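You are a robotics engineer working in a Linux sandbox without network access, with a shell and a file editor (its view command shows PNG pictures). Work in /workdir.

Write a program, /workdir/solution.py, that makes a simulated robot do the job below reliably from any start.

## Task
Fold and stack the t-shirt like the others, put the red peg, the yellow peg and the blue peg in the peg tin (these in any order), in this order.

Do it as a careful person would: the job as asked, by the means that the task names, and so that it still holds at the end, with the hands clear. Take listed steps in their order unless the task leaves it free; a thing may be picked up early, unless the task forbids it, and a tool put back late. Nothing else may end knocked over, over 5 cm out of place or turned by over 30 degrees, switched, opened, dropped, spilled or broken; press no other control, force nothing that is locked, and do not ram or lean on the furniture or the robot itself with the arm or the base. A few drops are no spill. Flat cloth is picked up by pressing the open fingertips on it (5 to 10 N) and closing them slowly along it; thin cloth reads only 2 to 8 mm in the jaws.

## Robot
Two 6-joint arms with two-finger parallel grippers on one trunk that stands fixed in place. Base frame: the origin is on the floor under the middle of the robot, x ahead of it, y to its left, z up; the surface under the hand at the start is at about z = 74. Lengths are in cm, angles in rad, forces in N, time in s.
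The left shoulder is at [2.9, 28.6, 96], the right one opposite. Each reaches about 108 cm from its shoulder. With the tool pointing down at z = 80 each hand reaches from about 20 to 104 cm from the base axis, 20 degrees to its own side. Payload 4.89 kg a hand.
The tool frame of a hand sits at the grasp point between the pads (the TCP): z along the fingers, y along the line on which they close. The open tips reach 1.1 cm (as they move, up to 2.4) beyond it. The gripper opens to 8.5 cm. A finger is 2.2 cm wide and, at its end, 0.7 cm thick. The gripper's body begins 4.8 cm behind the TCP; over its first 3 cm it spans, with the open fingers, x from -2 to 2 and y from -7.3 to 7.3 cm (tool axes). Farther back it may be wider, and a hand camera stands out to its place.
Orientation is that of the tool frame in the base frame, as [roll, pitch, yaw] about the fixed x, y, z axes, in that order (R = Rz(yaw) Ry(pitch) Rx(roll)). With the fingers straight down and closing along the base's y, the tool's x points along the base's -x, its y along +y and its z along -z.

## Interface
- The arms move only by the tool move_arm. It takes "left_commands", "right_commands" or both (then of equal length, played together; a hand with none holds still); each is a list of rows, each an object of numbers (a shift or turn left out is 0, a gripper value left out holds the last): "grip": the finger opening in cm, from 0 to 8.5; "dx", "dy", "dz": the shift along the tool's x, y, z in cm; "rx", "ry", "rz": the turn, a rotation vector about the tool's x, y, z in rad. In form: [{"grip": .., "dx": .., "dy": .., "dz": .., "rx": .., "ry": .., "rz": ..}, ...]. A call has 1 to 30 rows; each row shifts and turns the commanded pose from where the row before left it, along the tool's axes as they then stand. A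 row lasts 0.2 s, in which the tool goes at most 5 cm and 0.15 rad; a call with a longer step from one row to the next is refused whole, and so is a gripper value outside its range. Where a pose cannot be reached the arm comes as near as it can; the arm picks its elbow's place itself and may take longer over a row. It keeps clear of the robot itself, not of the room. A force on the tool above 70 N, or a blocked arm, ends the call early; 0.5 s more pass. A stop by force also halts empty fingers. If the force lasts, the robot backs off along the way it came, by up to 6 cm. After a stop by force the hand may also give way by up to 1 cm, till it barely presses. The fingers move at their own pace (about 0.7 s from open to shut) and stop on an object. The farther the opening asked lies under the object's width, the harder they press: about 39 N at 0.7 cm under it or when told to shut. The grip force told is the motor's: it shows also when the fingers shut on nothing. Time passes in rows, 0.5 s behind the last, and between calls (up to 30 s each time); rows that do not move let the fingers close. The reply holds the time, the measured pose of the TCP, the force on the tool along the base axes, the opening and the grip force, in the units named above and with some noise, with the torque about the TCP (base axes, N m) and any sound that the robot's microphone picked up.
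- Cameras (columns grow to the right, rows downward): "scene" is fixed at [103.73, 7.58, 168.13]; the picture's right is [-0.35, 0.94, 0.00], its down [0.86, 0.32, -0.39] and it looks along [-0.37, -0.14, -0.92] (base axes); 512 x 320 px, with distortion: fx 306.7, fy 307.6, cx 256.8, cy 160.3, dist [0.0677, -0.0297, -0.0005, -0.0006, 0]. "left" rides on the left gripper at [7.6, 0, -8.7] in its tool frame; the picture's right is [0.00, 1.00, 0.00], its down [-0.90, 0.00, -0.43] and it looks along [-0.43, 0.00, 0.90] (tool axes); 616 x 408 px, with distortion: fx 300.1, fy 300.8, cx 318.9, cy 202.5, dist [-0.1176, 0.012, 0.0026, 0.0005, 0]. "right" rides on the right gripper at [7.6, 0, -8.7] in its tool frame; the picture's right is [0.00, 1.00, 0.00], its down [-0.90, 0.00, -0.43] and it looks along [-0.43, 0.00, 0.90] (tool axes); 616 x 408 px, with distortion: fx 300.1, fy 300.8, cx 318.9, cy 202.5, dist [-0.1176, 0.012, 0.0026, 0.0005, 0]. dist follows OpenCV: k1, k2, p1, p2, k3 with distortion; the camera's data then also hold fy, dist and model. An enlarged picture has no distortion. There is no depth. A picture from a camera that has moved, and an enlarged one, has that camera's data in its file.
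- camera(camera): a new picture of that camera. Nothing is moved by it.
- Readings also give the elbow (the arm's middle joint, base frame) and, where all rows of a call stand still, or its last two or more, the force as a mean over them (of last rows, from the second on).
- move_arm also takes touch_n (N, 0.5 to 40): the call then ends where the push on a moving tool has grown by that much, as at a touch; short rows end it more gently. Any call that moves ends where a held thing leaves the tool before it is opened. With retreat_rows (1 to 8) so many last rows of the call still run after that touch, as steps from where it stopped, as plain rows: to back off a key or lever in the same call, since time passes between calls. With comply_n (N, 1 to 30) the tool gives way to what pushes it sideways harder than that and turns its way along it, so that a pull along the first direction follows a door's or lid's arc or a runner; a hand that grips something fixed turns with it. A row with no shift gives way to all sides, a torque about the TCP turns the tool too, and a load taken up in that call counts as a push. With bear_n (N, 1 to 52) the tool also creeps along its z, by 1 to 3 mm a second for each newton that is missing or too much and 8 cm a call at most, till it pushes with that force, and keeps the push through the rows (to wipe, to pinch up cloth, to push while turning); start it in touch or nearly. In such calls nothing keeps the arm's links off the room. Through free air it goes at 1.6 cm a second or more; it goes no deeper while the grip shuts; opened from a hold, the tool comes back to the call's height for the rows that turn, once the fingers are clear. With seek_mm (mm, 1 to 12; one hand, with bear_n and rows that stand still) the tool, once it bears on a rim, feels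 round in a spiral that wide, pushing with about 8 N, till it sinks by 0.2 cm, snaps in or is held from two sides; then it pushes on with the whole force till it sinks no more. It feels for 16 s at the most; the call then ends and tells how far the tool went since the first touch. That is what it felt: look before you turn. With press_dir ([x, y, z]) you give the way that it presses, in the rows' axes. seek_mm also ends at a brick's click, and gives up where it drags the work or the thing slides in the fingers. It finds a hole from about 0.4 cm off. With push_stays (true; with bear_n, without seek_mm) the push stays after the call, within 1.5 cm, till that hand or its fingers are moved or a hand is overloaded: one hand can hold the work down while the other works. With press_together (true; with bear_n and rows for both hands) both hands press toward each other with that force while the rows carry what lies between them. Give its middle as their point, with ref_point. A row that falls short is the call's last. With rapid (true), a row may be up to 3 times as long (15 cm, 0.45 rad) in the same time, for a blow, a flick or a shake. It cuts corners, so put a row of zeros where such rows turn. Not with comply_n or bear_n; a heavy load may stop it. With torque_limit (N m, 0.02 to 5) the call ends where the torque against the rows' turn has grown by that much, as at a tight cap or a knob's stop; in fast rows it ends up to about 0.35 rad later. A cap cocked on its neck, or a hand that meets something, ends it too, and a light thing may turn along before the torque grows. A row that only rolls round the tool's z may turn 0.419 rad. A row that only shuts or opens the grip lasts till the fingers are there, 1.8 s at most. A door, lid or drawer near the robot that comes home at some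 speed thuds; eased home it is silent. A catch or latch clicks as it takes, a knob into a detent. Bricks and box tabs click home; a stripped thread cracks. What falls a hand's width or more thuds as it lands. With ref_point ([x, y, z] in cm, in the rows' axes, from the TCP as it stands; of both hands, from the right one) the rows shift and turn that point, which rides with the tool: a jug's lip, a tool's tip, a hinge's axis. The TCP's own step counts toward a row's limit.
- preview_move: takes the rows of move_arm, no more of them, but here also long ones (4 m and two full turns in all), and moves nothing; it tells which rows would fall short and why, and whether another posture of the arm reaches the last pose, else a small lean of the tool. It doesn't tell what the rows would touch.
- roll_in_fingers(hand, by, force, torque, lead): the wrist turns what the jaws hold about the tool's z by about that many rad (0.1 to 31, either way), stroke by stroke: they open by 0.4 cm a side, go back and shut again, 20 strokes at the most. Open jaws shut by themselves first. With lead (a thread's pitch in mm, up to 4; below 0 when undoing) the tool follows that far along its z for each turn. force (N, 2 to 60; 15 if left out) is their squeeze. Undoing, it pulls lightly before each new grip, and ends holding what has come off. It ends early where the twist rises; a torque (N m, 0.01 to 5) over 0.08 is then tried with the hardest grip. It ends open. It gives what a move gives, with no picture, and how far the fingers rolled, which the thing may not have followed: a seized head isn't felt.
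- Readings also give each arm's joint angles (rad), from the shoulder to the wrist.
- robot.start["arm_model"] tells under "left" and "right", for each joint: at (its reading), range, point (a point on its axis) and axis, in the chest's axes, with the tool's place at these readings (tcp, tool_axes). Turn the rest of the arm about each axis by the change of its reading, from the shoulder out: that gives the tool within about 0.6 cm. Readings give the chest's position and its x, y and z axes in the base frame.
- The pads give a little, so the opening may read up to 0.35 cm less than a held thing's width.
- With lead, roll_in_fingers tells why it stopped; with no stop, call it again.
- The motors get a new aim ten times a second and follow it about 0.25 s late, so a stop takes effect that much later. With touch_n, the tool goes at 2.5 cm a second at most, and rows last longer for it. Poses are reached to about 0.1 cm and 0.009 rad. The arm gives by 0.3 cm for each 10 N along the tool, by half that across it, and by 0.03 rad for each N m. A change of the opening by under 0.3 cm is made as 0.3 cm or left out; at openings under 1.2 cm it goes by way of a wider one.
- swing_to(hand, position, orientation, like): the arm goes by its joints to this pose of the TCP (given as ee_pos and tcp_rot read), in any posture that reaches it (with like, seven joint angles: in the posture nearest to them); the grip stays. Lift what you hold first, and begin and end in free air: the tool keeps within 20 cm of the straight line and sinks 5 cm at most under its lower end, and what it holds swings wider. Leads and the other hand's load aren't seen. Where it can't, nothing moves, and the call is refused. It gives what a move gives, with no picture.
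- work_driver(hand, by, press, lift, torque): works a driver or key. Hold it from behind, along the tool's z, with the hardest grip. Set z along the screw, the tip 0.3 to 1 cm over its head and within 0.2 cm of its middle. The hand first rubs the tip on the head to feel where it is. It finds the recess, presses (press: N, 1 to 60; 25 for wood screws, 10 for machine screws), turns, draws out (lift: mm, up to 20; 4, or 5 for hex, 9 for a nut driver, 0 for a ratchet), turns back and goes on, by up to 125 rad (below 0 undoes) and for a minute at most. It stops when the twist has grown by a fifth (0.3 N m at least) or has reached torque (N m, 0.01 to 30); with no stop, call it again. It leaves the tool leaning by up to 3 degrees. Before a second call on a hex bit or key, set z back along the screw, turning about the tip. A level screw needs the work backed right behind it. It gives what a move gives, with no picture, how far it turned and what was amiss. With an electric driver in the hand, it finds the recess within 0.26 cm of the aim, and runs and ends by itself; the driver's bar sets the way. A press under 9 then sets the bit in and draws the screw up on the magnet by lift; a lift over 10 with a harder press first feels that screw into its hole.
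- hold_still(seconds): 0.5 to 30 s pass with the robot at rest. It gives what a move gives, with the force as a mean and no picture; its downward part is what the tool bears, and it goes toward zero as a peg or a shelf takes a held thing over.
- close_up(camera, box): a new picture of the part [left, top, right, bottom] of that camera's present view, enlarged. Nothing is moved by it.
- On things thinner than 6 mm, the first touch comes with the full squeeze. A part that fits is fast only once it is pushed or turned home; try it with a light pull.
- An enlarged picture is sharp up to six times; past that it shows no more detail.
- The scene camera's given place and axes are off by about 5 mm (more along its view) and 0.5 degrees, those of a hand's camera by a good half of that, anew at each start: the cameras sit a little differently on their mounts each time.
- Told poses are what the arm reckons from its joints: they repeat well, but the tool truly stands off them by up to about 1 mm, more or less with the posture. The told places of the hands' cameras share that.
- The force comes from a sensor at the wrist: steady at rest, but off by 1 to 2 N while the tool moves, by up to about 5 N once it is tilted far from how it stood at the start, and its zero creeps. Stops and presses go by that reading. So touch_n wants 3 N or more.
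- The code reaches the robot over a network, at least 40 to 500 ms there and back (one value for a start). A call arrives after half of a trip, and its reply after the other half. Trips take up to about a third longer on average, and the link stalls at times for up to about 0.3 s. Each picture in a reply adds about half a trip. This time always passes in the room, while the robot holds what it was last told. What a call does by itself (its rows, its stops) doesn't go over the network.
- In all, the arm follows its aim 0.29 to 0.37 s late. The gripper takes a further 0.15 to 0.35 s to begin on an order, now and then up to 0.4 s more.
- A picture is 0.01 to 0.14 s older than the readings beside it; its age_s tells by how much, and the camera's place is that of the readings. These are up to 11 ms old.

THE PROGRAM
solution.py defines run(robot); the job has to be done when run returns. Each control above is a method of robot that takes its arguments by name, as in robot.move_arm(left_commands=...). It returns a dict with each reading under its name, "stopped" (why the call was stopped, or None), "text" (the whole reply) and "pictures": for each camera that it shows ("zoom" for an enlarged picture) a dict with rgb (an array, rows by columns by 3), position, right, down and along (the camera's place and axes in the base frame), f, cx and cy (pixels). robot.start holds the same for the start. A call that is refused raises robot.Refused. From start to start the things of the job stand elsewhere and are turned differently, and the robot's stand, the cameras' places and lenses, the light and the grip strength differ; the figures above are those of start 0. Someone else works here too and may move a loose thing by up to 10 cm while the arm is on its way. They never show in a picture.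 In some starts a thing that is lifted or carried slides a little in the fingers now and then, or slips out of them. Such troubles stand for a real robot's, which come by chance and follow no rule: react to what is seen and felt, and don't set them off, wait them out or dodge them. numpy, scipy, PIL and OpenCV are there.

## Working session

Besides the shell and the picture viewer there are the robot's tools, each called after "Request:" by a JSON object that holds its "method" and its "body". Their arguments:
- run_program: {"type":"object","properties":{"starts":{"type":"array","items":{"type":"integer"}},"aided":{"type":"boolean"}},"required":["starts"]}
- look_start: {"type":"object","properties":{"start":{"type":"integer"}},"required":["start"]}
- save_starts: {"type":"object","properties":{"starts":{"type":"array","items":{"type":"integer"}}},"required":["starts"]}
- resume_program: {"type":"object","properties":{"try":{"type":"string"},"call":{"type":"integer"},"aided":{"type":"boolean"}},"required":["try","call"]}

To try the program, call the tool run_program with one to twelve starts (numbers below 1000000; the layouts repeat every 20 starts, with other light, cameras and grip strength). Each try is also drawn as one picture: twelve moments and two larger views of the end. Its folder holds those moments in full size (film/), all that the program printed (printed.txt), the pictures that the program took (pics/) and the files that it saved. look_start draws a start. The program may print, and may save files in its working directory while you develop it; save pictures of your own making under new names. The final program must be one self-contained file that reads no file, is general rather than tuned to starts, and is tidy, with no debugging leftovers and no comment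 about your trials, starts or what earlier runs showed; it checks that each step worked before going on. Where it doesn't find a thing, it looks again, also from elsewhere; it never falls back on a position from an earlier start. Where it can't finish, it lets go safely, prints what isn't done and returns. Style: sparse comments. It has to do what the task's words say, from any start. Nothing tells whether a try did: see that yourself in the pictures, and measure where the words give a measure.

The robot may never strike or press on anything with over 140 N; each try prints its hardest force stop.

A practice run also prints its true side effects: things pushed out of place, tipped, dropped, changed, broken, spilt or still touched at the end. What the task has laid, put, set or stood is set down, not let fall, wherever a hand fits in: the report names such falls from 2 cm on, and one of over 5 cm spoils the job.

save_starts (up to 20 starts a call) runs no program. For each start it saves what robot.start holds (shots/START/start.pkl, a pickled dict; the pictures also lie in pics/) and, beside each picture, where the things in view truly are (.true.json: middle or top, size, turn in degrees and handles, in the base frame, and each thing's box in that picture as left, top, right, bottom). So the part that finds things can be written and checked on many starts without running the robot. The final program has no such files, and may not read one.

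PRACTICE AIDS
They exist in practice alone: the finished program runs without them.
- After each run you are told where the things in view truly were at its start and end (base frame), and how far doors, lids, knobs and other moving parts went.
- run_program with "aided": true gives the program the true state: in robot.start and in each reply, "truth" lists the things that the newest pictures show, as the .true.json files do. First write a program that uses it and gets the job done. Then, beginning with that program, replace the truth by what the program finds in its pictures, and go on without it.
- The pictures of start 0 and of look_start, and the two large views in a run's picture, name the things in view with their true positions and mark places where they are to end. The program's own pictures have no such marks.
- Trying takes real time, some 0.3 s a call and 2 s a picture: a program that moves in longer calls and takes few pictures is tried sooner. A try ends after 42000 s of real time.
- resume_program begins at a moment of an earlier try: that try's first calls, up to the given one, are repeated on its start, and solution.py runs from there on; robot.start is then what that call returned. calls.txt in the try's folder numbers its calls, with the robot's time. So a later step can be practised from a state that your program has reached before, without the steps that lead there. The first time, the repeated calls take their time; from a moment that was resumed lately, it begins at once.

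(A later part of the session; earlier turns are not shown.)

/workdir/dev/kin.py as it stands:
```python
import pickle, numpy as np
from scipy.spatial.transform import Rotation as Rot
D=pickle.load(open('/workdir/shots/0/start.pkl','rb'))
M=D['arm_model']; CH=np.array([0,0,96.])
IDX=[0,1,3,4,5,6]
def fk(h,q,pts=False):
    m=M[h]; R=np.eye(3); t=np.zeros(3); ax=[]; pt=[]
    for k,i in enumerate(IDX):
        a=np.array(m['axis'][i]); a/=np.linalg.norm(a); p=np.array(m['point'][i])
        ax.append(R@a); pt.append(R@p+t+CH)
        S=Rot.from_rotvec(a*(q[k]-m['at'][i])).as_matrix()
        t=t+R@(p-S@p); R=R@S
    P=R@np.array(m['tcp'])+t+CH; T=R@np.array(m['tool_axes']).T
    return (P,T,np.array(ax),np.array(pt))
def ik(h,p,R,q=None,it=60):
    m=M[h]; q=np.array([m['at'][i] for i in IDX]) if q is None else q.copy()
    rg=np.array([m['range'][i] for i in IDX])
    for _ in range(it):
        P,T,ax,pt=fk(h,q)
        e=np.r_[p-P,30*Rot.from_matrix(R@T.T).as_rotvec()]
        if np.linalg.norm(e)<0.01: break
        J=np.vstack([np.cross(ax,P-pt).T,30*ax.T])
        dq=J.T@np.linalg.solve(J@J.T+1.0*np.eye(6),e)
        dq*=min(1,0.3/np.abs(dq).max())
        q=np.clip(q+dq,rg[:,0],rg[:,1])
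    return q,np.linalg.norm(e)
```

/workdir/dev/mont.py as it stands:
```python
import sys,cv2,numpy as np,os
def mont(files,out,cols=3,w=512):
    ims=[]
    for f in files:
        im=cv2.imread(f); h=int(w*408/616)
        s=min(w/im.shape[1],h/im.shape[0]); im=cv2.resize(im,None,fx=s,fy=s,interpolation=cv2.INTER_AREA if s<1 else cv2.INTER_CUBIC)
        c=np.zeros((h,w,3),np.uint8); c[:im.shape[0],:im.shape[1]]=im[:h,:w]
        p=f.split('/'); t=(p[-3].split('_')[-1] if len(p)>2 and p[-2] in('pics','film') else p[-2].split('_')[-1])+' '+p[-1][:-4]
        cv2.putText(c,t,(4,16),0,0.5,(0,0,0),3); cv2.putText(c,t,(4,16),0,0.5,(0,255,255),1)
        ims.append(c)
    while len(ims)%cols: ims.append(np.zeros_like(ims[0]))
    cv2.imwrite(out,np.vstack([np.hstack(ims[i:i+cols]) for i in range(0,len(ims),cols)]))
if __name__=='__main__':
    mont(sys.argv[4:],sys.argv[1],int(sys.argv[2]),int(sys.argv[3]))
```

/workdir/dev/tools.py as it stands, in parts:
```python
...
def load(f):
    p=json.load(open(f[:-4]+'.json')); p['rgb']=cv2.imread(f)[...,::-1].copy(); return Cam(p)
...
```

```bash
cd /workdir; cat src/b_vision.py
```

```text
# Seeing

SHIRT_OUTLINE = np.array([(0, 0), (0, 15), (22.8, 15), (21.2, 18), (29.2, 24.1), (36.7, 13.9), (40, 6), (41, 5.2),
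                          (39.3, 2.5), (39, 0)])   # half of it: up from the hem, out from the middle
TIN = np.array([13.0, 11.0, 4.5])
PEGS = ("red", "yellow", "blue")


class View:
    """A hand camera's picture, scaled so that the table top is white."""

    def __init__(self, picture, tool, gap):
        self.tool, self.gap = tool, gap
        self.at = np.array(picture["position"], float)
        self.axes = np.array([picture["right"], picture["down"], picture["along"]], float)
        self.focal = np.array([picture["f"], picture.get("fy", picture["f"])])
        self.centre = np.array([picture["cx"], picture["cy"]])
        self.lens = np.array(picture.get("dist", np.zeros(5)), float)
        rgb = picture["rgb"].astype(np.float32)
        px = rgb[::4, ::4].reshape(-1, 3)
        pale = px.min(1)
        lo, hi = np.percentile(pale, [80, 95])
        self.rgb = rgb / np.median(px[(pale >= lo) & (pale <= hi)], axis=0)

    def sample(self, points):
        """Colours at an array of places, and where the picture shows them clear of the fingers."""
        ray = (points - self.at).astype(np.float32)
        q = ray @ self.axes.T.astype(np.float32)
        depth = np.maximum(q[..., 2], 1e-2)
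        x, y = q[..., 0] / depth, q[..., 1] / depth
        r2 = np.minimum(x * x + y * y, 3.0)
        k1, k2, p1, p2, k3 = self.lens
        g = 1 + r2 * (k1 + r2 * (k2 + r2 * k3))
        u = (x * g + 2 * p1 * x * y + p2 * (r2 + 2 * x * x)) * self.focal[0] + self.centre[0]
        v = (y * g + p1 * (r2 + 2 * y * y) + 2 * p2 * x * y) * self.focal[1] + self.centre[1]
        rows, cols = self.rgb.shape[:2]
        seen = (r2 < 2.4) & (u > 1) & (u < cols - 2) & (v > 1) & (v < rows - 2)
        tcp, R = self.tool
        eye, d = R.T @ (self.at - tcp), ray @ R.astype(np.float32)
        tips = TIP - shortfall(self.gap) + 0.7
        for plane, end, free in ((1.3, tips, 0.5), (-1.3, tips, 0.5), (2.2, -1.5, 1.3), (2.2, -4.0, 9.0)):
            t = (plane - eye[0]) / np.minimum(d[..., 0], -1e-3)
            seen &= (eye[2] + t * d[..., 2] > end) | (np.abs(eye[1] + t * d[..., 1]) < self.gap / 2 - free)
        return cv2.remap(self.rgb, u.astype(np.float32), v.astype(np.float32), cv2.INTER_LINEAR), seen


class Grid:
    """A raster on the table: rows run along x, columns along y."""

    def __init__(self, centre, half, cell):
        self.cell = cell
        self.origin = np.asarray(centre[:2], float) - half
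        shape = np.round(2 * np.broadcast_to(half, 2) / cell).astype(int) + 1
        self.xy = self.origin + cell * np.indices(shape).transpose(1, 2, 0)

    def sample(self, view, z):
        return view.sample(np.dstack([self.xy, np.full(self.xy.shape[:2], z)]))

    def index(self, xy):
        return (np.asarray(xy) - self.origin) / self.cell

    def read(self, field, xy):
        return ndimage.map_coordinates(field, self.index(xy).reshape(-1, 2).T, order=1, mode="nearest")

    def agreed(self, views, z, test):
        """Cells that pass the test in every view that shows them, and cells that some view shows."""
        shown = np.zeros(self.xy.shape[:2], bool)
        passed = ~shown
        for view in views:
            rgb, seen = self.sample(view, z)
            passed &= test(*rgb.transpose(2, 0, 1)) | ~seen
            shown |= seen
        return passed & shown, shown

    def disc(self, radius):
        n = 2 * max(round(radius / self.cell), 1) + 1
        return cv2.getStructuringElement(cv2.MORPH_ELLIPSE, (n, n))

    def morph(self, mask, how, radius):
        return cv2.morphologyEx(mask.astype(np.uint8), how, self.disc(radius)) > 0

    def blobs(self, mask, least_area):
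        count, labels, stats, _ = cv2.connectedComponentsWithStats(mask.astype(np.uint8))
        order = sorted(range(1, count), key=lambda i: -stats[i, 4])
        return [labels == i for i in order if stats[i, 4] * self.cell ** 2 >= least_area]


COLOURS = {
    "green": lambda r, g, b: (g > 1.3 * r + 0.01) & (g > 1.2 * b + 0.01),
    "blue": lambda r, g, b: (b > 1.6 * r + 0.02) & (b > 1.25 * g + 0.02),
    "red": lambda r, g, b: (r > 2.6 * g + 0.03) & (r > 2.4 * b + 0.03),
    "yellow": lambda r, g, b: (g > 1.9 * b + 0.06) & (r > 0.95 * g) & (r < 1.6 * g),
    "pale": lambda r, g, b: (np.minimum(np.minimum(r, g), b) > 0.45) & (np.abs(r - b) < 0.2 * g),
}


def is_shirt(r, g, b):
    return COLOURS["green"](r, g, b) | ((g > 1.6 * b + 0.04) & (r < 1.3 * g))


class Box:
    """A rectangle on the table with its length along axis."""

    def __init__(self, centre, axis, length, width, top=TABLE):
        self.centre, self.axis = np.array(centre, float), unit(axis)
        self.length, self.width, self.top = length, width, top

    @classmethod
    def around(cls, points):
        centre, size, turn = cv2.minAreaRect(points.astype(np.float32))
        axis = heading(math.radians(turn))
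        return cls(centre, axis if size[0] > size[1] else perp(axis), max(size), min(size))

    def local(self, xy):
        return (np.asarray(xy) - self.centre) @ np.array([self.axis, perp(self.axis)]).T

    def at(self, along, across=0.0):
        return self.centre + np.multiply.outer(along, self.axis) + np.multiply.outer(across, perp(self.axis))

    def corners(self):
        return self.at(np.array([1, 1, -1, -1]) * self.length / 2, np.array([1, -1, -1, 1]) * self.width / 2)

    def distance(self, xy):
        return np.linalg.norm(np.maximum(np.abs(self.local(xy)) - [self.length / 2, self.width / 2], 0), axis=-1)

    def moved(self, centre, axis=None):
        return Box(centre, self.axis if axis is None else axis, self.length, self.width, self.top)


def find_table(grid, views):
    """The x of the near edge and the y of the left one."""
    pale = np.zeros(grid.xy.shape[:2], bool)
    for view in views:
        pale |= grid.agreed([view], TABLE, COLOURS["pale"])[0]
    found = grid.blobs(grid.morph(pale, cv2.MORPH_OPEN, 1.5), 2000)
    if not found:
        return None
    top = found[0]
    near = np.median(np.where(top, grid.xy[..., 0], np.inf).min(0)[top.any(0)])
    rows = top.any(1) & (grid.xy[:, 0, 0] < near + 50)
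    return float(near), float(np.percentile(np.where(top, grid.xy[..., 1], -np.inf).max(1)[rows], 75))


def find_peg(grid, views, colour, allowed):
    mask = grid.agreed(views, TABLE + 1.0, COLOURS[colour])[0]
    best = None
    for blob in grid.blobs(grid.morph(mask, cv2.MORPH_CLOSE, 0.4), 3.0):
        points = grid.xy[blob]
        middle = points.mean(0)
        axis = np.linalg.eigh(np.cov(points.T))[1][:, 1]
        local = (points - middle) @ np.array([axis, perp(axis)]).T
        length, width = np.ptp(local, axis=0)
        if 4.5 < length < 10 and 0.7 < width < 3.8 and allowed(middle):
            peg = Box(middle + axis * (local[:, 0].max() + local[:, 0].min()) / 2, axis, length, 2.1)
            if best is None or abs(length - 8) < abs(best.length - 8):
                best = peg
    return best


def find_tin(grid, views, allowed):
    """Matches the tin's light rim, with the darker and yellower inside that it bounds."""
    layers = []
    for view in views:
        rgb, seen = grid.sample(view, TABLE + TIN[2])
        r, g, b = np.log(rgb + 0.05).transpose(2, 0, 1)
        usable = (seen & allowed & (g > -1.6) & (np.abs(r - g) < 0.35) & (np.abs(g - b) < 0.8)).astype(np.float32)
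        layers.append((g * usable, np.clip(g - b, 0, 0.25) * usable, usable))
    n = round(10 / grid.cell)
    offsets = (np.indices((2 * n + 1, 2 * n + 1)).transpose(1, 2, 0) - n) * grid.cell
    best = (0.0, None)
    for turn in np.arange(0, math.pi, math.pi / 36):
        local = Box((0, 0), heading(turn), 0, 0).local(offsets)
        q = np.abs(local) - TIN[:2] / 2 + 1.2
        depth = np.linalg.norm(np.maximum(q, 0), axis=2) + np.minimum(q.max(2), 0) - 1.2
        bands = [np.exp(-((depth + 0.15) / 0.25) ** 2), np.exp(-((depth + 0.9) / 0.35) ** 2),
                 depth < -1, (depth > 1) & (depth < 3)]
        bands = [(band / band.sum()).astype(np.float32) for band in bands]
        total = count = 0
        for light, yellow, usable in layers:
            cover = [cv2.filter2D(usable, -1, band) for band in bands]
            rim, wall, inside, around = (cv2.filter2D(image, -1, band) / np.maximum(c, 0.05)
                                         for image, band, c in zip((light, light, yellow, yellow), bands, cover))
            whole = (np.minimum(np.minimum(cover[0], cover[1]), cover[2]) > 0.8) & (cover[3] > 0.3)
            total = total + whole * (rim - wall + inside - around)
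            count = count + whole
        score = total / np.maximum(count, 1)
        cell = np.unravel_index(np.argmax(score), score.shape)
        if score[cell] > best[0]:
            best = (score[cell], Box(grid.xy[cell], heading(turn), TIN[0], TIN[1], TABLE + TIN[2]))
    note("tin score", best[0])
    return best[1] if best[0] > 0.12 else None


def find_pile(grid, views, top):
    """The top shirt of the pile, with the axis toward its collar."""
    mask, shown = grid.agreed(views, top, COLOURS["blue"])
    found = grid.blobs(grid.morph(mask, cv2.MORPH_OPEN, 0.4), 150)
    if not found:
        return None
    points = grid.xy[ndimage.binary_fill_holes(found[0])]
    pile = Box.around(points)
    along = pile.local(points)[:, 0]
    # The shoulders slope, so the collar's end is the emptier one.
    if np.sum(along > pile.length / 2 - 1.5) > np.sum(along < 1.5 - pile.length / 2):
        pile.axis = -pile.axis
    pile.top = top
    return pile


def find_height(views, xy, radius, heights):
    """The height at which two views of one camera show the same pattern around xy."""
    grid = Grid(xy, radius + 1.0, 0.125)
    inner = np.linalg.norm(grid.xy - xy, axis=2) < radius
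    scores = []
    for z in heights:
        pair = [grid.sample(view, z)[0].sum(2) for view in views]
        a, b = ((cv2.GaussianBlur(im, (0, 0), 1.2) - cv2.GaussianBlur(im, (0, 0), 6))[inner] for im in pair)
        scores.append(a @ b / math.sqrt((a @ a) * (b @ b) + 1e-12))
    note("height", heights[np.argmax(scores)], max(scores))
    return float(heights[np.argmax(scores)]) if max(scores) > 0.3 else None


class Cloth:
    """The shirt's outline as it lies."""

    def __init__(self, grid, mask, sun):
        self.grid, self.mask = grid, mask
        self.points = grid.xy[mask]
        self.area = len(self.points) * grid.cell ** 2
        self.centre = self.points.mean(0)
        self.print_area = np.sum(sun & mask) * grid.cell ** 2
        self.depth = (ndimage.distance_transform_edt(mask) - ndimage.distance_transform_edt(~mask)
                      - (mask - 0.5)) * grid.cell
        line = max(cv2.findContours(mask.astype(np.uint8), cv2.RETR_EXTERNAL, cv2.CHAIN_APPROX_NONE)[0], key=len)
        line = ndimage.gaussian_filter1d(grid.origin + line[:, 0, ::-1] * grid.cell, 1.0, axis=0, mode="wrap")
        run = np.r_[0, np.cumsum(np.linalg.norm(np.diff(line, axis=0), axis=1))]
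        self.edge = np.stack([np.interp(np.arange(0, run[-1], 0.25), run, c) for c in line.T], 1)

    @classmethod
    def find(cls, grid, views, z=TABLE + 0.4):
        green, shown = grid.agreed(views, z, COLOURS["green"])
        found = grid.blobs(grid.morph(green, cv2.MORPH_CLOSE, 0.5), 80)
        if not found:
            return None
        hull = np.zeros(green.shape, np.uint8)
        cv2.fillConvexPoly(hull, cv2.convexHull(np.argwhere(found[0])[:, ::-1].astype(np.int32)), 1)
        mask = found[0] | (grid.agreed(views, z, is_shirt)[0] & (hull > 0))
        mask = ndimage.binary_fill_holes(grid.morph(mask, cv2.MORPH_CLOSE, 0.4))
        cloth = cls(grid, grid.blobs(grid.morph(mask, cv2.MORPH_OPEN, 0.25), 1)[0],
                    grid.agreed(views, z, COLOURS["yellow"])[0])
        cloth.unseen = grid.xy[grid.morph(cloth.mask, cv2.MORPH_DILATE, 0.75) & ~shown]
        return cloth

    def inside(self, xy):
        """How deep places lie inside the outline; below 0 outside it."""
        return self.grid.read(self.depth, xy)

    def tip(self, score):
        """The place on the outline that scores best, and the way it points."""
        end = self.edge[score > score.max() - 0.25]
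        end = end[np.linalg.norm(end - self.edge[np.argmax(score)], axis=1) < 3].mean(0)
        near = self.points[np.linalg.norm(self.points - end, axis=1) < 4]
        return end, unit(end - near.mean(0))

    def farthest(self, xy):
        return self.tip(np.linalg.norm(self.edge - xy, axis=1))

    def extreme(self, way, near=None, within=5.0):
        score = self.edge @ unit(way)
        if near is not None:
            score = score - 5 * np.maximum(np.linalg.norm(self.edge - near, axis=1) - within, 0)
        return self.tip(score)

    def corners(self, span=3.5, widest=2.3):
        """Indices and angles of the outline's convex corners."""
        k = round(span / 0.25)
        a, b = np.roll(self.edge, k, 0) - self.edge, np.roll(self.edge, -k, 0) - self.edge
        opening = np.arccos(np.clip((a * b).sum(1) / np.linalg.norm(a, axis=1) / np.linalg.norm(b, axis=1), -1, 1))
        opening[self.inside(self.edge + (a + b) / 3) < 0] = math.pi
        sharpest = opening <= ndimage.minimum_filter1d(opening, 2 * k + 1, mode="wrap")
        return [(i, opening[i]) for i in np.flatnonzero(sharpest & (opening < widest))]

    def hem(self):
        """The hem's corners and the way up the body: a straight edge of its length between two square corners."""
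        best, n = (2.2, None), len(self.edge)
        for (i, _), (j, _) in itertools.permutations(self.corners(), 2):
            a, b = self.edge[i], self.edge[j]
            width = dist(a, b)
            if not 24.5 < width < 32.5 or (j - i) % n * 0.25 > width + 6:
                continue
            along = unit(b - a)
            up = perp(along) * np.sign(perp(along) @ (self.centre - a))
            bow = np.abs((self.edge[np.arange(i, i + (j - i) % n) % n] - a) @ up).max()
            sides = [self.edge[(i - np.arange(12, 52, 4)) % n] - a, self.edge[(j + np.arange(12, 52, 4)) % n] - b]
            skew = max(np.abs(np.arctan2(s @ along, s @ up)).mean() for s in sides)
            cost = bow / 2.5 + skew / 0.4 + abs(width - 29.3) / 5
            note("hem candidate", a, b, round(width, 1), round(bow, 1), round(skew, 2), round(cost, 2))
            if cost < best[0]:
                best = (cost, (a, b, up))
        return best[1]

    def fit_shirt(self, hem):
        """The frame of the spread shirt (origin in the hem's middle, axis up the body) and what is amiss."""
        a, b, up = hem
        half = np.concatenate([np.linspace(p, q, max(round(dist(p, q)), 1), endpoint=False)
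                               for p, q in zip(SHIRT_OUTLINE, SHIRT_OUTLINE[1:])])
        body = half[(half[:, 0] < 18) | (half[:, 1] < 12)]
        body = np.vstack([body, body * [1, -1]])

        def frame(v):
            return Box(v[:2], heading(v[2] / 20), 0, 0)

        def misfit(v):
            return self.inside(frame(v).at(*body.T))

        start = np.r_[(a + b) / 2, 20 * angle(up)]
        v = optimize.least_squares(misfit, start, loss="soft_l1", f_scale=0.5, diff_step=None, x_scale=1.0).x
        shirt = frame(v)
        local = shirt.local(self.points)
        sleeves = [np.sum((local[:, 0] > 15) & (s * local[:, 1] > 15.5)) * self.grid.cell ** 2 for s in (1, -1)]
        return shirt, float(np.percentile(np.abs(misfit(v)), 92)), min(sleeves)
```

```bash
cd /workdir; cat dev/e3.py; cat dev/mock.py; cat dev/vt.py
```

```text
TABLE = 74.0
SIDE = {"left": 1, "right": -1}
OTHER = {"left": "right", "right": "left"}


def stretch(h, p, R):
    w = np.asarray(p) - 24.2 * R[:, 2] - [6, 42 * SIDE[h], 96]
    r = math.sqrt(max(w[0] ** 2 + w[1] ** 2 - 13.4 ** 2, 1))
    a = math.atan2(w[1], w[0]) + SIDE[h] * math.atan2(13.4, r)
    u, n = np.array([math.cos(a), math.sin(a), 0]), np.array([-math.sin(a), math.cos(a), 0])
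    k = np.cross(R[:, 2], n)
    k /= np.linalg.norm(k)
    return math.hypot(r - 10 * k @ u, w[2] - 10 * k[2])


def leaned(h, p, yaw, least=0.0):
    for lean in np.arange(least, 1.3, 0.05):
        if stretch(h, p, down(yaw, -lean)) < 79:
            break
    return np.array(p, float), down(yaw, -lean)


def green(rgb):
    f = cv2.GaussianBlur(rgb, (3, 3), 0).astype(np.float32)
    r, g, bl = f[..., 0], f[..., 1], f[..., 2]
    return (g > 1.25 * r + 2) & (g > 1.2 * bl + 2)


def biggest(m):
    n, lab, st, _ = cv2.connectedComponentsWithStats(m.astype(np.uint8))
    return lab == 1 + np.argmax(st[1:, 4]) if n > 1 else m


def tip_reach(gap):
    return 1.1 + 1.3 * math.sqrt(max(0.0, 1 - (gap / 8.5) ** 2)) ** 1.6


def lowest_ray(cam, axis):
    v, u = np.nonzero(biggest(green(cam.rgb)))
    d = cam.rays(np.c_[u, v])
    n = np.r_[axis[:2] - cam.pos[:2], 0]
    P = cam.pos + d * (n @ n / (d @ n))[:, None]
    low = P[P[:, 2] < np.percentile(P[:, 2], 0.05) + 2.5]
    d = low.mean(0) - cam.pos
    return cam.pos, d / np.linalg.norm(d)


def meet(rays):
    A = sum(np.eye(3) - np.outer(d, d) for p, d in rays)
    return np.linalg.solve(A, sum((np.eye(3) - np.outer(d, d)) @ p for p, d in rays))


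def pinch(b, h, xy, yaw, top=TABLE, gap=4.0, mode="bear", force=7, pre=()):
    R = leaned(h, np.r_[xy, top + 12], yaw)[1]
    cz = -R[2, 2]
    top = top + 1.1 * math.sqrt(1 - min(cz, 1) ** 2)
    z = top + tip_reach(gap) * cz
    xy = np.array(xy) - 1.2 * R[:2, 2]
    b.go(**{h: list(pre) + [(np.r_[xy, z + 10], R)]}, grip=gap, rapid=True, step=10)
    if mode == "bear":
        b.go(**{h: (np.r_[xy, z + 0.6], R)}, step=3.5)
        p = b.cmd[h]
        b.play({h: [p] * 10}, {h: [gap] * 4 + list(np.linspace(gap, 0, 5)[1:]) + [0] * 2}, bear_n=force)
    else:
        gs = list(np.linspace(gap, 0, 5)[1:]) + [0] * 3
        zs = [z + 6, z + 2.5, z + 0.6, z, z] + [top + tip_reach(g) * cz for g in gs]
        b.play({h: [(np.r_[xy, v], R) for v in zs]}, {h: [gap] * 5 + gs})


def hang_pose(h, z=138):
    return leaned(h, [66, 4 * SIDE[h], z], -0.55 * SIDE[h], 0.6)


def grab_lowest(b, h):
    o, s = OTHER[h], SIDE[h]
    axis = b.pos(o)
    rays = []
    for yaw, z in ((-1.4 * s, 104), (-0.9 * s, 102)):
        d = np.array([math.cos(yaw), math.sin(yaw), 0])
        b.go(**{h: (np.r_[axis[:2], z] - 21 * d, down(yaw, -1.1))}, grip=8.5, rapid=True, step=10)
        rays.append(lowest_ray(b.look(h), axis))
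    b.look("scene")
    P = meet(rays)
    P[2] = max(P[2] + 1.0, 80)
    log("lowest", P)
    R = down(-0.85 * s, -1.1)
    b.go(**{h: [(P - 12 * R[:, 2], R), (P + 0.3 * R[:, 2], R)]})
    b.look(h)
    p = b.cmd[h]
    b.play({h: [(p[0] + [0, 0, 0.02 * i], p[1]) for i in range(1, 6)]}, {h: 0})
    return np.linalg.norm(b.pos(h) - b.pos(o))


def lay(b, span, x0=92, x1=52, y=-5, z0=118):
    def at(x, z, lean):
        return {h: (np.array([x, y + SIDE[h] * span / 2, z]), down(0, lean)) for h in HANDS}
    w = [at(x0, z0, -0.9), at(x1, 78, 0)]
    b.go(**{h: [a[h] for a in w] for h in HANDS})


def top_view(b, h):
    b.go(**{h: ([62, -5 + 4 * SIDE[h], 124], down(0, -0.05))}, grip=8.5, rapid=True, step=10)
    cam = b.look(h)
    b.zoom(h, [108, 0, 528, 280])
    b.look("scene")
    v, u = np.nonzero(biggest(green(cam.rgb)))
    return cam.on_plane(np.c_[u, v], TABLE + 0.5)[:, :2]


def run(robot):
    b = Bot(robot)
    th = b.thing("green t-shirt")
    c = np.array(th["centre"])
    d = np.array(th["neck"]) - c
    a = math.atan2(d[1], d[0]) - math.atan2(6.8, 2.6)
    var = int(np.argmin(np.linalg.norm(np.array([[72.2, -33], [78.3, -19.5], [90.2, -12.9], [82.3, -10.5], [80.6, -27.8], [87.6, -17.6]]) - c[:2], axis=1)))
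    loc, yaw, top, gap, mode = [((63.6, -31.0), 0, 74.3, 4.5, "bear"),
                                ((70.0, -35.0), 1.4, 79.8, 3.0, "pos"),
                                ((63.6, -31.0), 0, 74.1, 4.5, "pos"),
                                ((67.4, -29.5), 1.3, 75.6, 3.0, "pos"),
                                ((63.8, -31.5), 1.2, 74.3, 4.0, "bear"),
                                ((72.5, -22.5), 1.3, 75.5, 4.0, "pos")][var]
    xy = c[:2] + rz(a)[:2, :2] @ (np.array(loc) - [72.2, -33])
    log("variant", var, xy, a)
    b.go(left=([52, 30, 108], down(-0.5, -0.5)), rapid=True, step=10)
    pinch(b, "right", xy, yaw + a, top, gap, mode)
    b.look("right")
    b.go(right=[leaned('right', np.r_[xy, 100], 0.3), hang_pose("right", 132)])
    grab_lowest(b, "left")
    b.go(left=[([60, 12, 112], down(-0.55, -0.6)), hang_pose("left", 130)], right=[([60, -22, 130], down(0.3, -0.3)), ([58, -30, 128], down(0.3, -0.2))])
    b.look("scene")
    b.go(left=hang_pose("left", 141), right=([58, -42, 125], down(0.3, -0.2)), grip={"right": 8.5})
    span = grab_lowest(b, "right")
    log("span", span)
    b.go(right=[([62, -25, 100], down(0.6, -0.6)), ([66, -5 - span / 2, 122], down(0, -0.3))], left=[([62, 10, 135], down(-0.3, -0.6)), ([66, -5 + span / 2, 122], down(0, -0.3))])
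    b.look("scene")
    b.look("left")
    lay(b, span, 86, 50, z0=116)
    b.look("scene")
    oc = np.array(b.shirt()[0])
    keep = min(HANDS, key=lambda h: np.linalg.norm(oc[2:] - b.pos(h), axis=1).min())
    h = OTHER[keep]
    b.go(**{h: (b.pos(h) + [0, 0, 0.1], None)}, grip=5, n_min=3)
    b.go(**{h: (b.pos(h) + [0, 0, 10], None)})
    pts = top_view(b, h)
    far = pts[pts[:, 0] > pts[:, 0].max() - 1].mean(0) - [2.2, 0]
    log("far", far, "keep", keep)
    pinch(b, h, far, -0.4 * SIDE[h], 74.3, 4.0, "bear")
    b.look(h)
    b.go(**{h: [leaned(h, b.pos(h) + [-3, 0, 20], -0.3 * SIDE[h]), ([66, -5 + SIDE[h] * 20, 124], down(0, -0.4))], keep: [(b.pos(keep) + [5, 0, 20], None), ([66, -5 + SIDE[keep] * 20, 124], down(0, -0.4))]})
    b.look("scene")
    b.go(**{k: ([66, -5 + SIDE[k] * 32, 124], None) for k in HANDS}, touch_n=4)
    b.look("scene")
    span = np.linalg.norm(b.pos("left") - b.pos("right")) - 1
    log("span", span)
    lay(b, span, 88, 48, z0=120)
    b.go(**{k: (b.pos(k) + [0, 0, 0.1], None) for k in HANDS}, grip=5, n_min=3)
    b.go(**{k: (b.pos(k) + [0, 4 * SIDE[k], 15], None) for k in HANDS})
    top_view(b, "right")
    b.go(right=([62, -20, 124], None), n_min=10)
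    b.go(right=([62, -30, 124], None), n_min=10)
import sys,pickle,json,copy,os,numpy as np,cv2
sys.path.insert(0,'/workdir/dev')
from kin import ik,fk,IDX
from scipy.spatial.transform import Rotation as Rot
class Refused(Exception): pass
class Mock:
    Refused=Refused
    def __init__(s,n):
        s.start=pickle.load(open(f'/workdir/shots/{n}/start.pkl','rb'))
        s.start['truth']=json.load(open(f'/workdir/shots/{n}/pics/000_scene.true.json'))['things']
        s.p={h:np.array(s.start[h+'_ee_pos']) for h in('left','right')}
        s.R={h:Rot.from_euler('xyz',s.start[h+'_tcp_rot']).as_matrix() for h in s.p}
        s.q={h:ik(h,s.p[h],s.R[h])[0] for h in s.p}; s.g={h:8.5 for h in s.p}; s.t=0; s.n=0
    def rep(s):
        s.n+=1
        d={'clock':s.t,'stopped':None,'text':'','truth':s.start['truth']}
        for h in s.p:
            d[h+'_ee_pos']=list(s.p[h]); d[h+'_tcp_rot']=list(Rot.from_matrix(s.R[h]).as_euler('xyz')); d[h+'_finger_gap']=s.g[h]; d[h+'_ft_force']=[0,0,0]
        return d
    def move_arm(s,**k):
        m=3 if k.get('rapid') else 1; n=0
        for h in s.p:
            rows=k.get(h+'_commands') or []; n=max(n,len(rows)); assert len(rows)<=30; worst=0; dq=0
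            for r in rows:
                d=np.array([r.get(a,0) for a in('dx','dy','dz')]); w=np.array([r.get(a,0) for a in('rx','ry','rz')])
                assert np.linalg.norm(d)<=5*m and np.linalg.norm(w)<=.15*m,(d,w)
                s.p[h]=s.p[h]+s.R[h]@d; s.R[h]=s.R[h]@Rot.from_rotvec(w).as_matrix(); s.g[h]=r.get('grip',s.g[h])
                q,e=ik(h,s.p[h],s.R[h],s.q[h]); dq=max(dq,np.abs(q-s.q[h]).max()); s.q[h]=q; worst=max(worst,e)
            if rows and (worst>.2 or dq>.55 or abs(np.sin(s.q[h][4]))<.3 or s.q[h][2]>2.5): print('call',s.n+1,h,'err %.1f dq %.2f'%(worst,dq),s.p[h],np.round(s.q[h],2))
        s.t+=.2*n+.7
        return s.rep()
    def camera(s,camera):
        d=s.rep(); p=copy.deepcopy(s.start['pictures'][camera])
        if camera!='scene':
            R=s.R[camera]; p['position']=s.p[camera]+R@[7.6,0,-8.7]; p['right']=R@[0,1,0]; p['down']=R@[-.903,0,-.43]; p['along']=R@[-.43,0,.903]
            im=np.full_like(p['rgb'],200); o='left' if camera=='right' else 'right'
            a,e=(s.p[o],s.p[o]-[0,0,52]) if s.p[o][2]>125 else (np.array([55,0,74]),np.array([85,-5,74]))
            for u in np.linspace(0,1,60):
                v=a+(e-a)*u-p['position']; z=v@p['along']
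                if z>1: cv2.circle(im,(int(319+300*(v@p['right'])/z),int(202+300*(v@p['down'])/z)),12,(40,140,60),-1)
            p['rgb']=im
        d['pictures']={camera:p}; return d
    def close_up(s,camera,box):
        d=s.camera(camera); d['pictures']={'zoom':d['pictures'][camera]}; return d
if __name__=='__main__':
    os.chdir('/tmp'); sys.path.insert(0,'/workdir'); import solution
    for n in sys.argv[1:]:
        m=Mock(int(n)); solution.run(m); print('start',n,'t',m.t)
import sys,os,json,glob,time,pickle
src=''.join(open(f'/workdir/src/{n}.py').read() for n in ['a_motion','b_vision'])
VERB=[0]
def note(*a,**k):
    if VERB[0]: print('   ',*a)
exec(src)
np.set_printoptions(precision=1,suppress=True,linewidth=200)
def view(f,gap=8.5):
    p=json.load(open(f[:-4]+'.json')); p['rgb']=cv2.imread(f)[...,::-1].copy()
    y=np.array(p['right']); dn=np.array(p['down']); al=np.array(p['along'])
    z=unit(-0.43*dn+0.903*al); x=np.cross(y,z); R=np.c_[x,y,z]
    return View(p,(np.array(p['position'])-R@[7.6,0,-8.7],R),gap)
def show(grid,v,z=74.4):
    rgb,seen=grid.sample(v,z); im=np.clip(rgb[...,::-1]*210,0,255).astype(np.uint8); im[~seen]//=3
    return im
def up(im): return np.ascontiguousarray(im[::-1,::-1])
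```

View /workdir/start0/pics/000_scene.png

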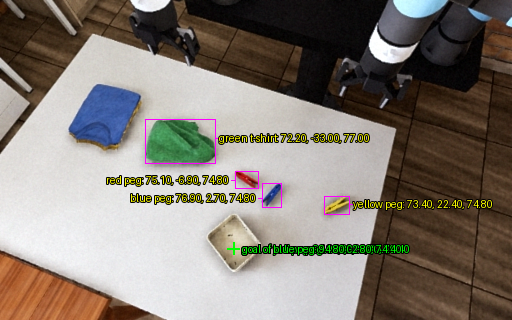

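View /workdir/runs/005_start2/film.png

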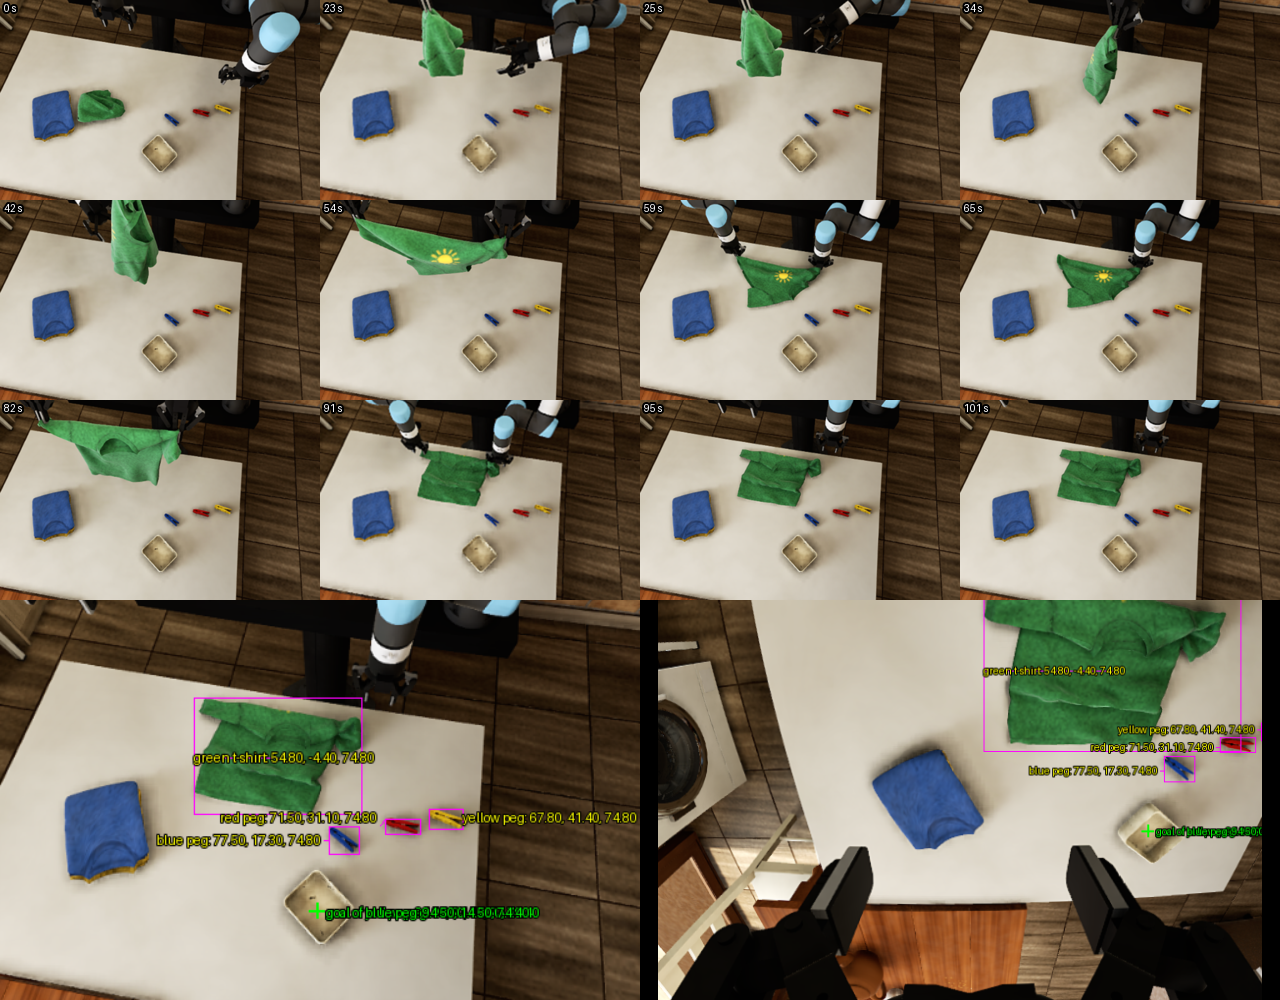

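```bash
cd /workdir; cat > dev/lay.py <<'E'
import json,pickle,numpy as np
L={}
for n in range(20):
    T=json.load(open(f'/workdir/shots/{n}/pics/000_scene.true.json'))['things']
    L[n]={t['name']:t for t in T}
if __name__=='__main__':
    print(L[0])
    for n in range(20):
        s=pickle.load(open(f'/workdir/shots/{n}/start.pkl','rb'))
        print(n,' '.join('%s(%.0f,%.0f,%s)'%(k.split()[0][:4],*(t.get('centre') or t.get('top'))[:2],t.get('turn',t.get('yaw',''))) for k,t in L[n].items()), np.round(s['left_ee_pos']),np.round(s['right_ee_pos']))
E
python3 dev/lay.py
```

```text
{'green t-shirt': {'name': 'green t-shirt', 'centre': [72.2, -33.0, 77.0], 'corners': [[73.6, -20.2, 75.8], [61.5, -31.2, 74.2], [67.2, -41.5, 77.5], [81.0, -37.8, 78.9]], 'top_z': 81.8, 'own_corners': [[68.6, -32.3, 74.1], [68.8, -26.4, 74.2], [67.4, -30.3, 76.3], [75.6, -32.5, 74.1]], 'lies_open': 0.21, 'neck': [74.8, -26.2, 74.3], 'box': [145, 119, 215, 163]}, 'red peg': {'name': 'red peg', 'centre': [75.1, -6.9, 74.8], 'size': [8.0, 2.1, 1.6], 'yaw': 78.0, 'tilt': 0, 'foot_top_z': [74.0, 75.6], 'box': [235, 171, 258, 188]}, 'tin': {'name': 'tin', 'top': [94.8, -2.8, 74.4], 'size': [12.4, 10.4], 'yaw': -119.0}, 'yellow peg': {'name': 'yellow peg', 'centre': [73.4, 22.4, 74.8], 'size': [8.0, 2.1, 1.6], 'yaw': 138.0, 'tilt': 0, 'foot_top_z': [74.0, 75.6], 'box': [324, 196, 349, 214]}, 'blue peg': {'name': 'blue peg', 'centre': [76.9, 2.7, 74.8], 'size': [8.0, 2.1, 1.6], 'yaw': -19.0, 'tilt': 0, 'foot_top_z': [74.0, 75.6], 'box': [262, 183, 281, 207]}}
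0 gree(72,-33,) red(75,-7,78.0) tin(95,-3,-119.0) yell(73,22,138.0) blue(77,3,-19.0) [ 58.  16. 109.] [ 64. -29. 111.]
1 gree(83,-14,) red(86,4,170.0) tin(95,20,-79.0) yell(58,8,70.0) blue(83,37,-158.0) peg(95,20,-79.0) [ 66.  31. 103.] [ 61. -14. 106.]
2 gree(78,-20,) red(72,31,85.0) tin(94,14,-126.0) yell(68,41,78.0) blue(78,17,61.0) [ 69.  38. 105.] [ 56.  -8. 111.]
3 gree(90,-13,) red(71,34,71.0) tin(82,34,-88.0) yell(65,14,-141.0) blue(84,10,168.0) peg(82,34,-88.0) [ 69.  34. 103.] [ 54. -15. 106.]
4 gree(82,-19,) red(69,-0,50.0) tin(94,17,-119.0) yell(76,16,-76.0) blue(64,15,-126.0) peg(94,17,-119.0) [ 70.  34. 102.] [ 59. -21. 107.]
5 gree(88,-18,) red(66,24,55.0) tin(84,18,-108.0) yell(65,4,43.0) blue(80,0,-133.0) [ 51.  23. 106.] [ 53. -18. 101.]
6 gree(75,-11,) red(57,23,-47.0) tin(85,8,-82.0) yell(65,-0,16.0) blue(68,35,32.0) fold(67,-40,-99.0) fold(68,-42,-102.0) [ 52.  20. 110.] [ 54. -16. 108.]
7 gree(73,-7,) red(74,42,94.0) tin(86,26,-82.0) yell(49,20,17.0) blue(77,15,24.0) peg(86,26,-82.0) [ 58.  40. 101.] [ 54. -15. 108.]
8 gree(82,-10,) red(70,30,1.0) tin(93,32,-70.0) yell(63,18,104.0) blue(76,20,-18.0) [ 51.  40. 111.] [ 55. -13. 109.]
9 gree(83,-23,) red(59,21,47.0) tin(96,9,-90.0) yell(55,-15,140.0) blue(70,2,-87.0) [ 59.  18. 104.] [ 57. -33. 110.]
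10 gree(75,-35,) red(67,23,72.0) tin(73,5,-105.0) yell(60,20,-72.0) blue(58,-14,-143.0) peg(73,5,-105.0) fold(73,-61,-84.0) fold(74,-61,-86.0) [ 59.  25. 102.] [ 61. -38. 110.]
11 gree(72,-31,) red(88,-11,-36.0) tin(88,15,-119.0) yell(64,6,170.0) blue(73,11,-177.0) fold(66,-54,-84.0) peg(88,15,-119.0) fold(68,-55,-86.0) [ 61.  22. 103.] [ 60. -26. 101.]
12 gree(81,-28,) red(85,21,172.0) tin(88,-2,-108.0) yell(83,14,156.0) blue(70,15,-115.0) fold(82,-62,-90.0) [ 57.  30. 109.] [ 65. -32. 105.]
13 gree(82,-18,) red(75,38,-175.0) tin(88,22,-82.0) yell(55,20,160.0) blue(68,19,95.0) fold(74,-48,-100.0) peg(88,22,-82.0) [ 67.  44. 108.] [ 64. -18. 107.]
14 gree(84,-26,) red(74,25,94.0) tin(82,11,-54.0) yell(54,-0,-109.0) blue(64,8,-60.0) fold(74,-53,-108.0) fold(75,-54,-110.0) peg(82,11,-54.0) [ 53.  17. 109.] [ 67. -32. 101.]
15 gree(74,-28,) red(67,15,-67.0) tin(92,3,-84.0) yell(76,10,33.0) blue(83,24,-150.0) [ 66.  30. 106.] [ 52. -21. 107.]
16 gree(72,-5,) red(61,9,86.0) tin(77,43,50.0) yell(86,19,148.0) blue(53,12,146.0) fold(74,-30,-86.0) fold(75,-30,-89.0) peg(77,43,50.0) [ 56.  35. 108.] [ 64. -17. 102.]
17 gree(80,-29,) red(73,17,-33.0) tin(90,14,-52.0) yell(65,-2,120.0) blue(51,17,-6.0) peg(90,14,-52.0) [ 65.  24. 106.] [ 53. -19. 106.]
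18 gree(81,-23,) red(66,1,-10.0) tin(97,10,-120.0) yell(70,11,180.0) blue(80,33,167.0) [ 65.  37. 103.] [ 54. -15. 109.]
19 gree(84,-26,) red(92,0,173.0) tin(93,19,-99.0) yell(57,5,-132.0) blue(64,18,-125.0) peg(93,19,-99.0) [ 65.  22. 100.] [ 50. -25. 105.]
```

```bash
cd /workdir; python3 dev/mont.py v/a.png 4 400 $(for i in $(seq 0 19); do echo shots/$i/pics/000_scene.png; done); ls runs/005_start2; head -c 1500 runs/005_start2/calls.txt
```

```text
calls.txt
film
film.png
log.txt
pics
printed.txt
solution.py
1 1.2 s move_arm
2 2.8 s move_arm
3 16.5 s move_arm
4 16.7 s camera
5 21.1 s move_arm
6 22.6 s move_arm
7 22.9 s camera
8 24.4 s move_arm
9 24.6 s camera
10 24.9 s camera
11 27.4 s move_arm
12 27.6 s camera
13 31.5 s move_arm
14 33.7 s move_arm
15 33.9 s camera
16 36.7 s move_arm
17 38.4 s move_arm
18 38.6 s camera
19 41.0 s move_arm
20 41.2 s camera
21 41.5 s camera
22 43.6 s move_arm
23 43.8 s camera
24 50.6 s move_arm
25 53.9 s move_arm
26 54.1 s camera
27 54.4 s camera
28 58.7 s move_arm
29 59.0 s camera
30 61.1 s move_arm
31 62.6 s move_arm
32 64.5 s move_arm
33 64.7 s camera
34 65.1 s close_up
35 65.3 s camera
36 67.8 s move_arm
37 69.2 s move_arm
38 77.8 s move_arm
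39 78.1 s camera
40 81.4 s move_arm
41 81.6 s camera
42 83.6 s move_arm
43 83.8 s camera
44 88.4 s move_arm
45 90.6 s move_arm
46 92.2 s move_arm
47 94.2 s move_arm
48 94.4 s camera
49 94.8 s close_up
50 95.1 s camera
51 98.0 s move_arm
52 100.9 s move_arm
```

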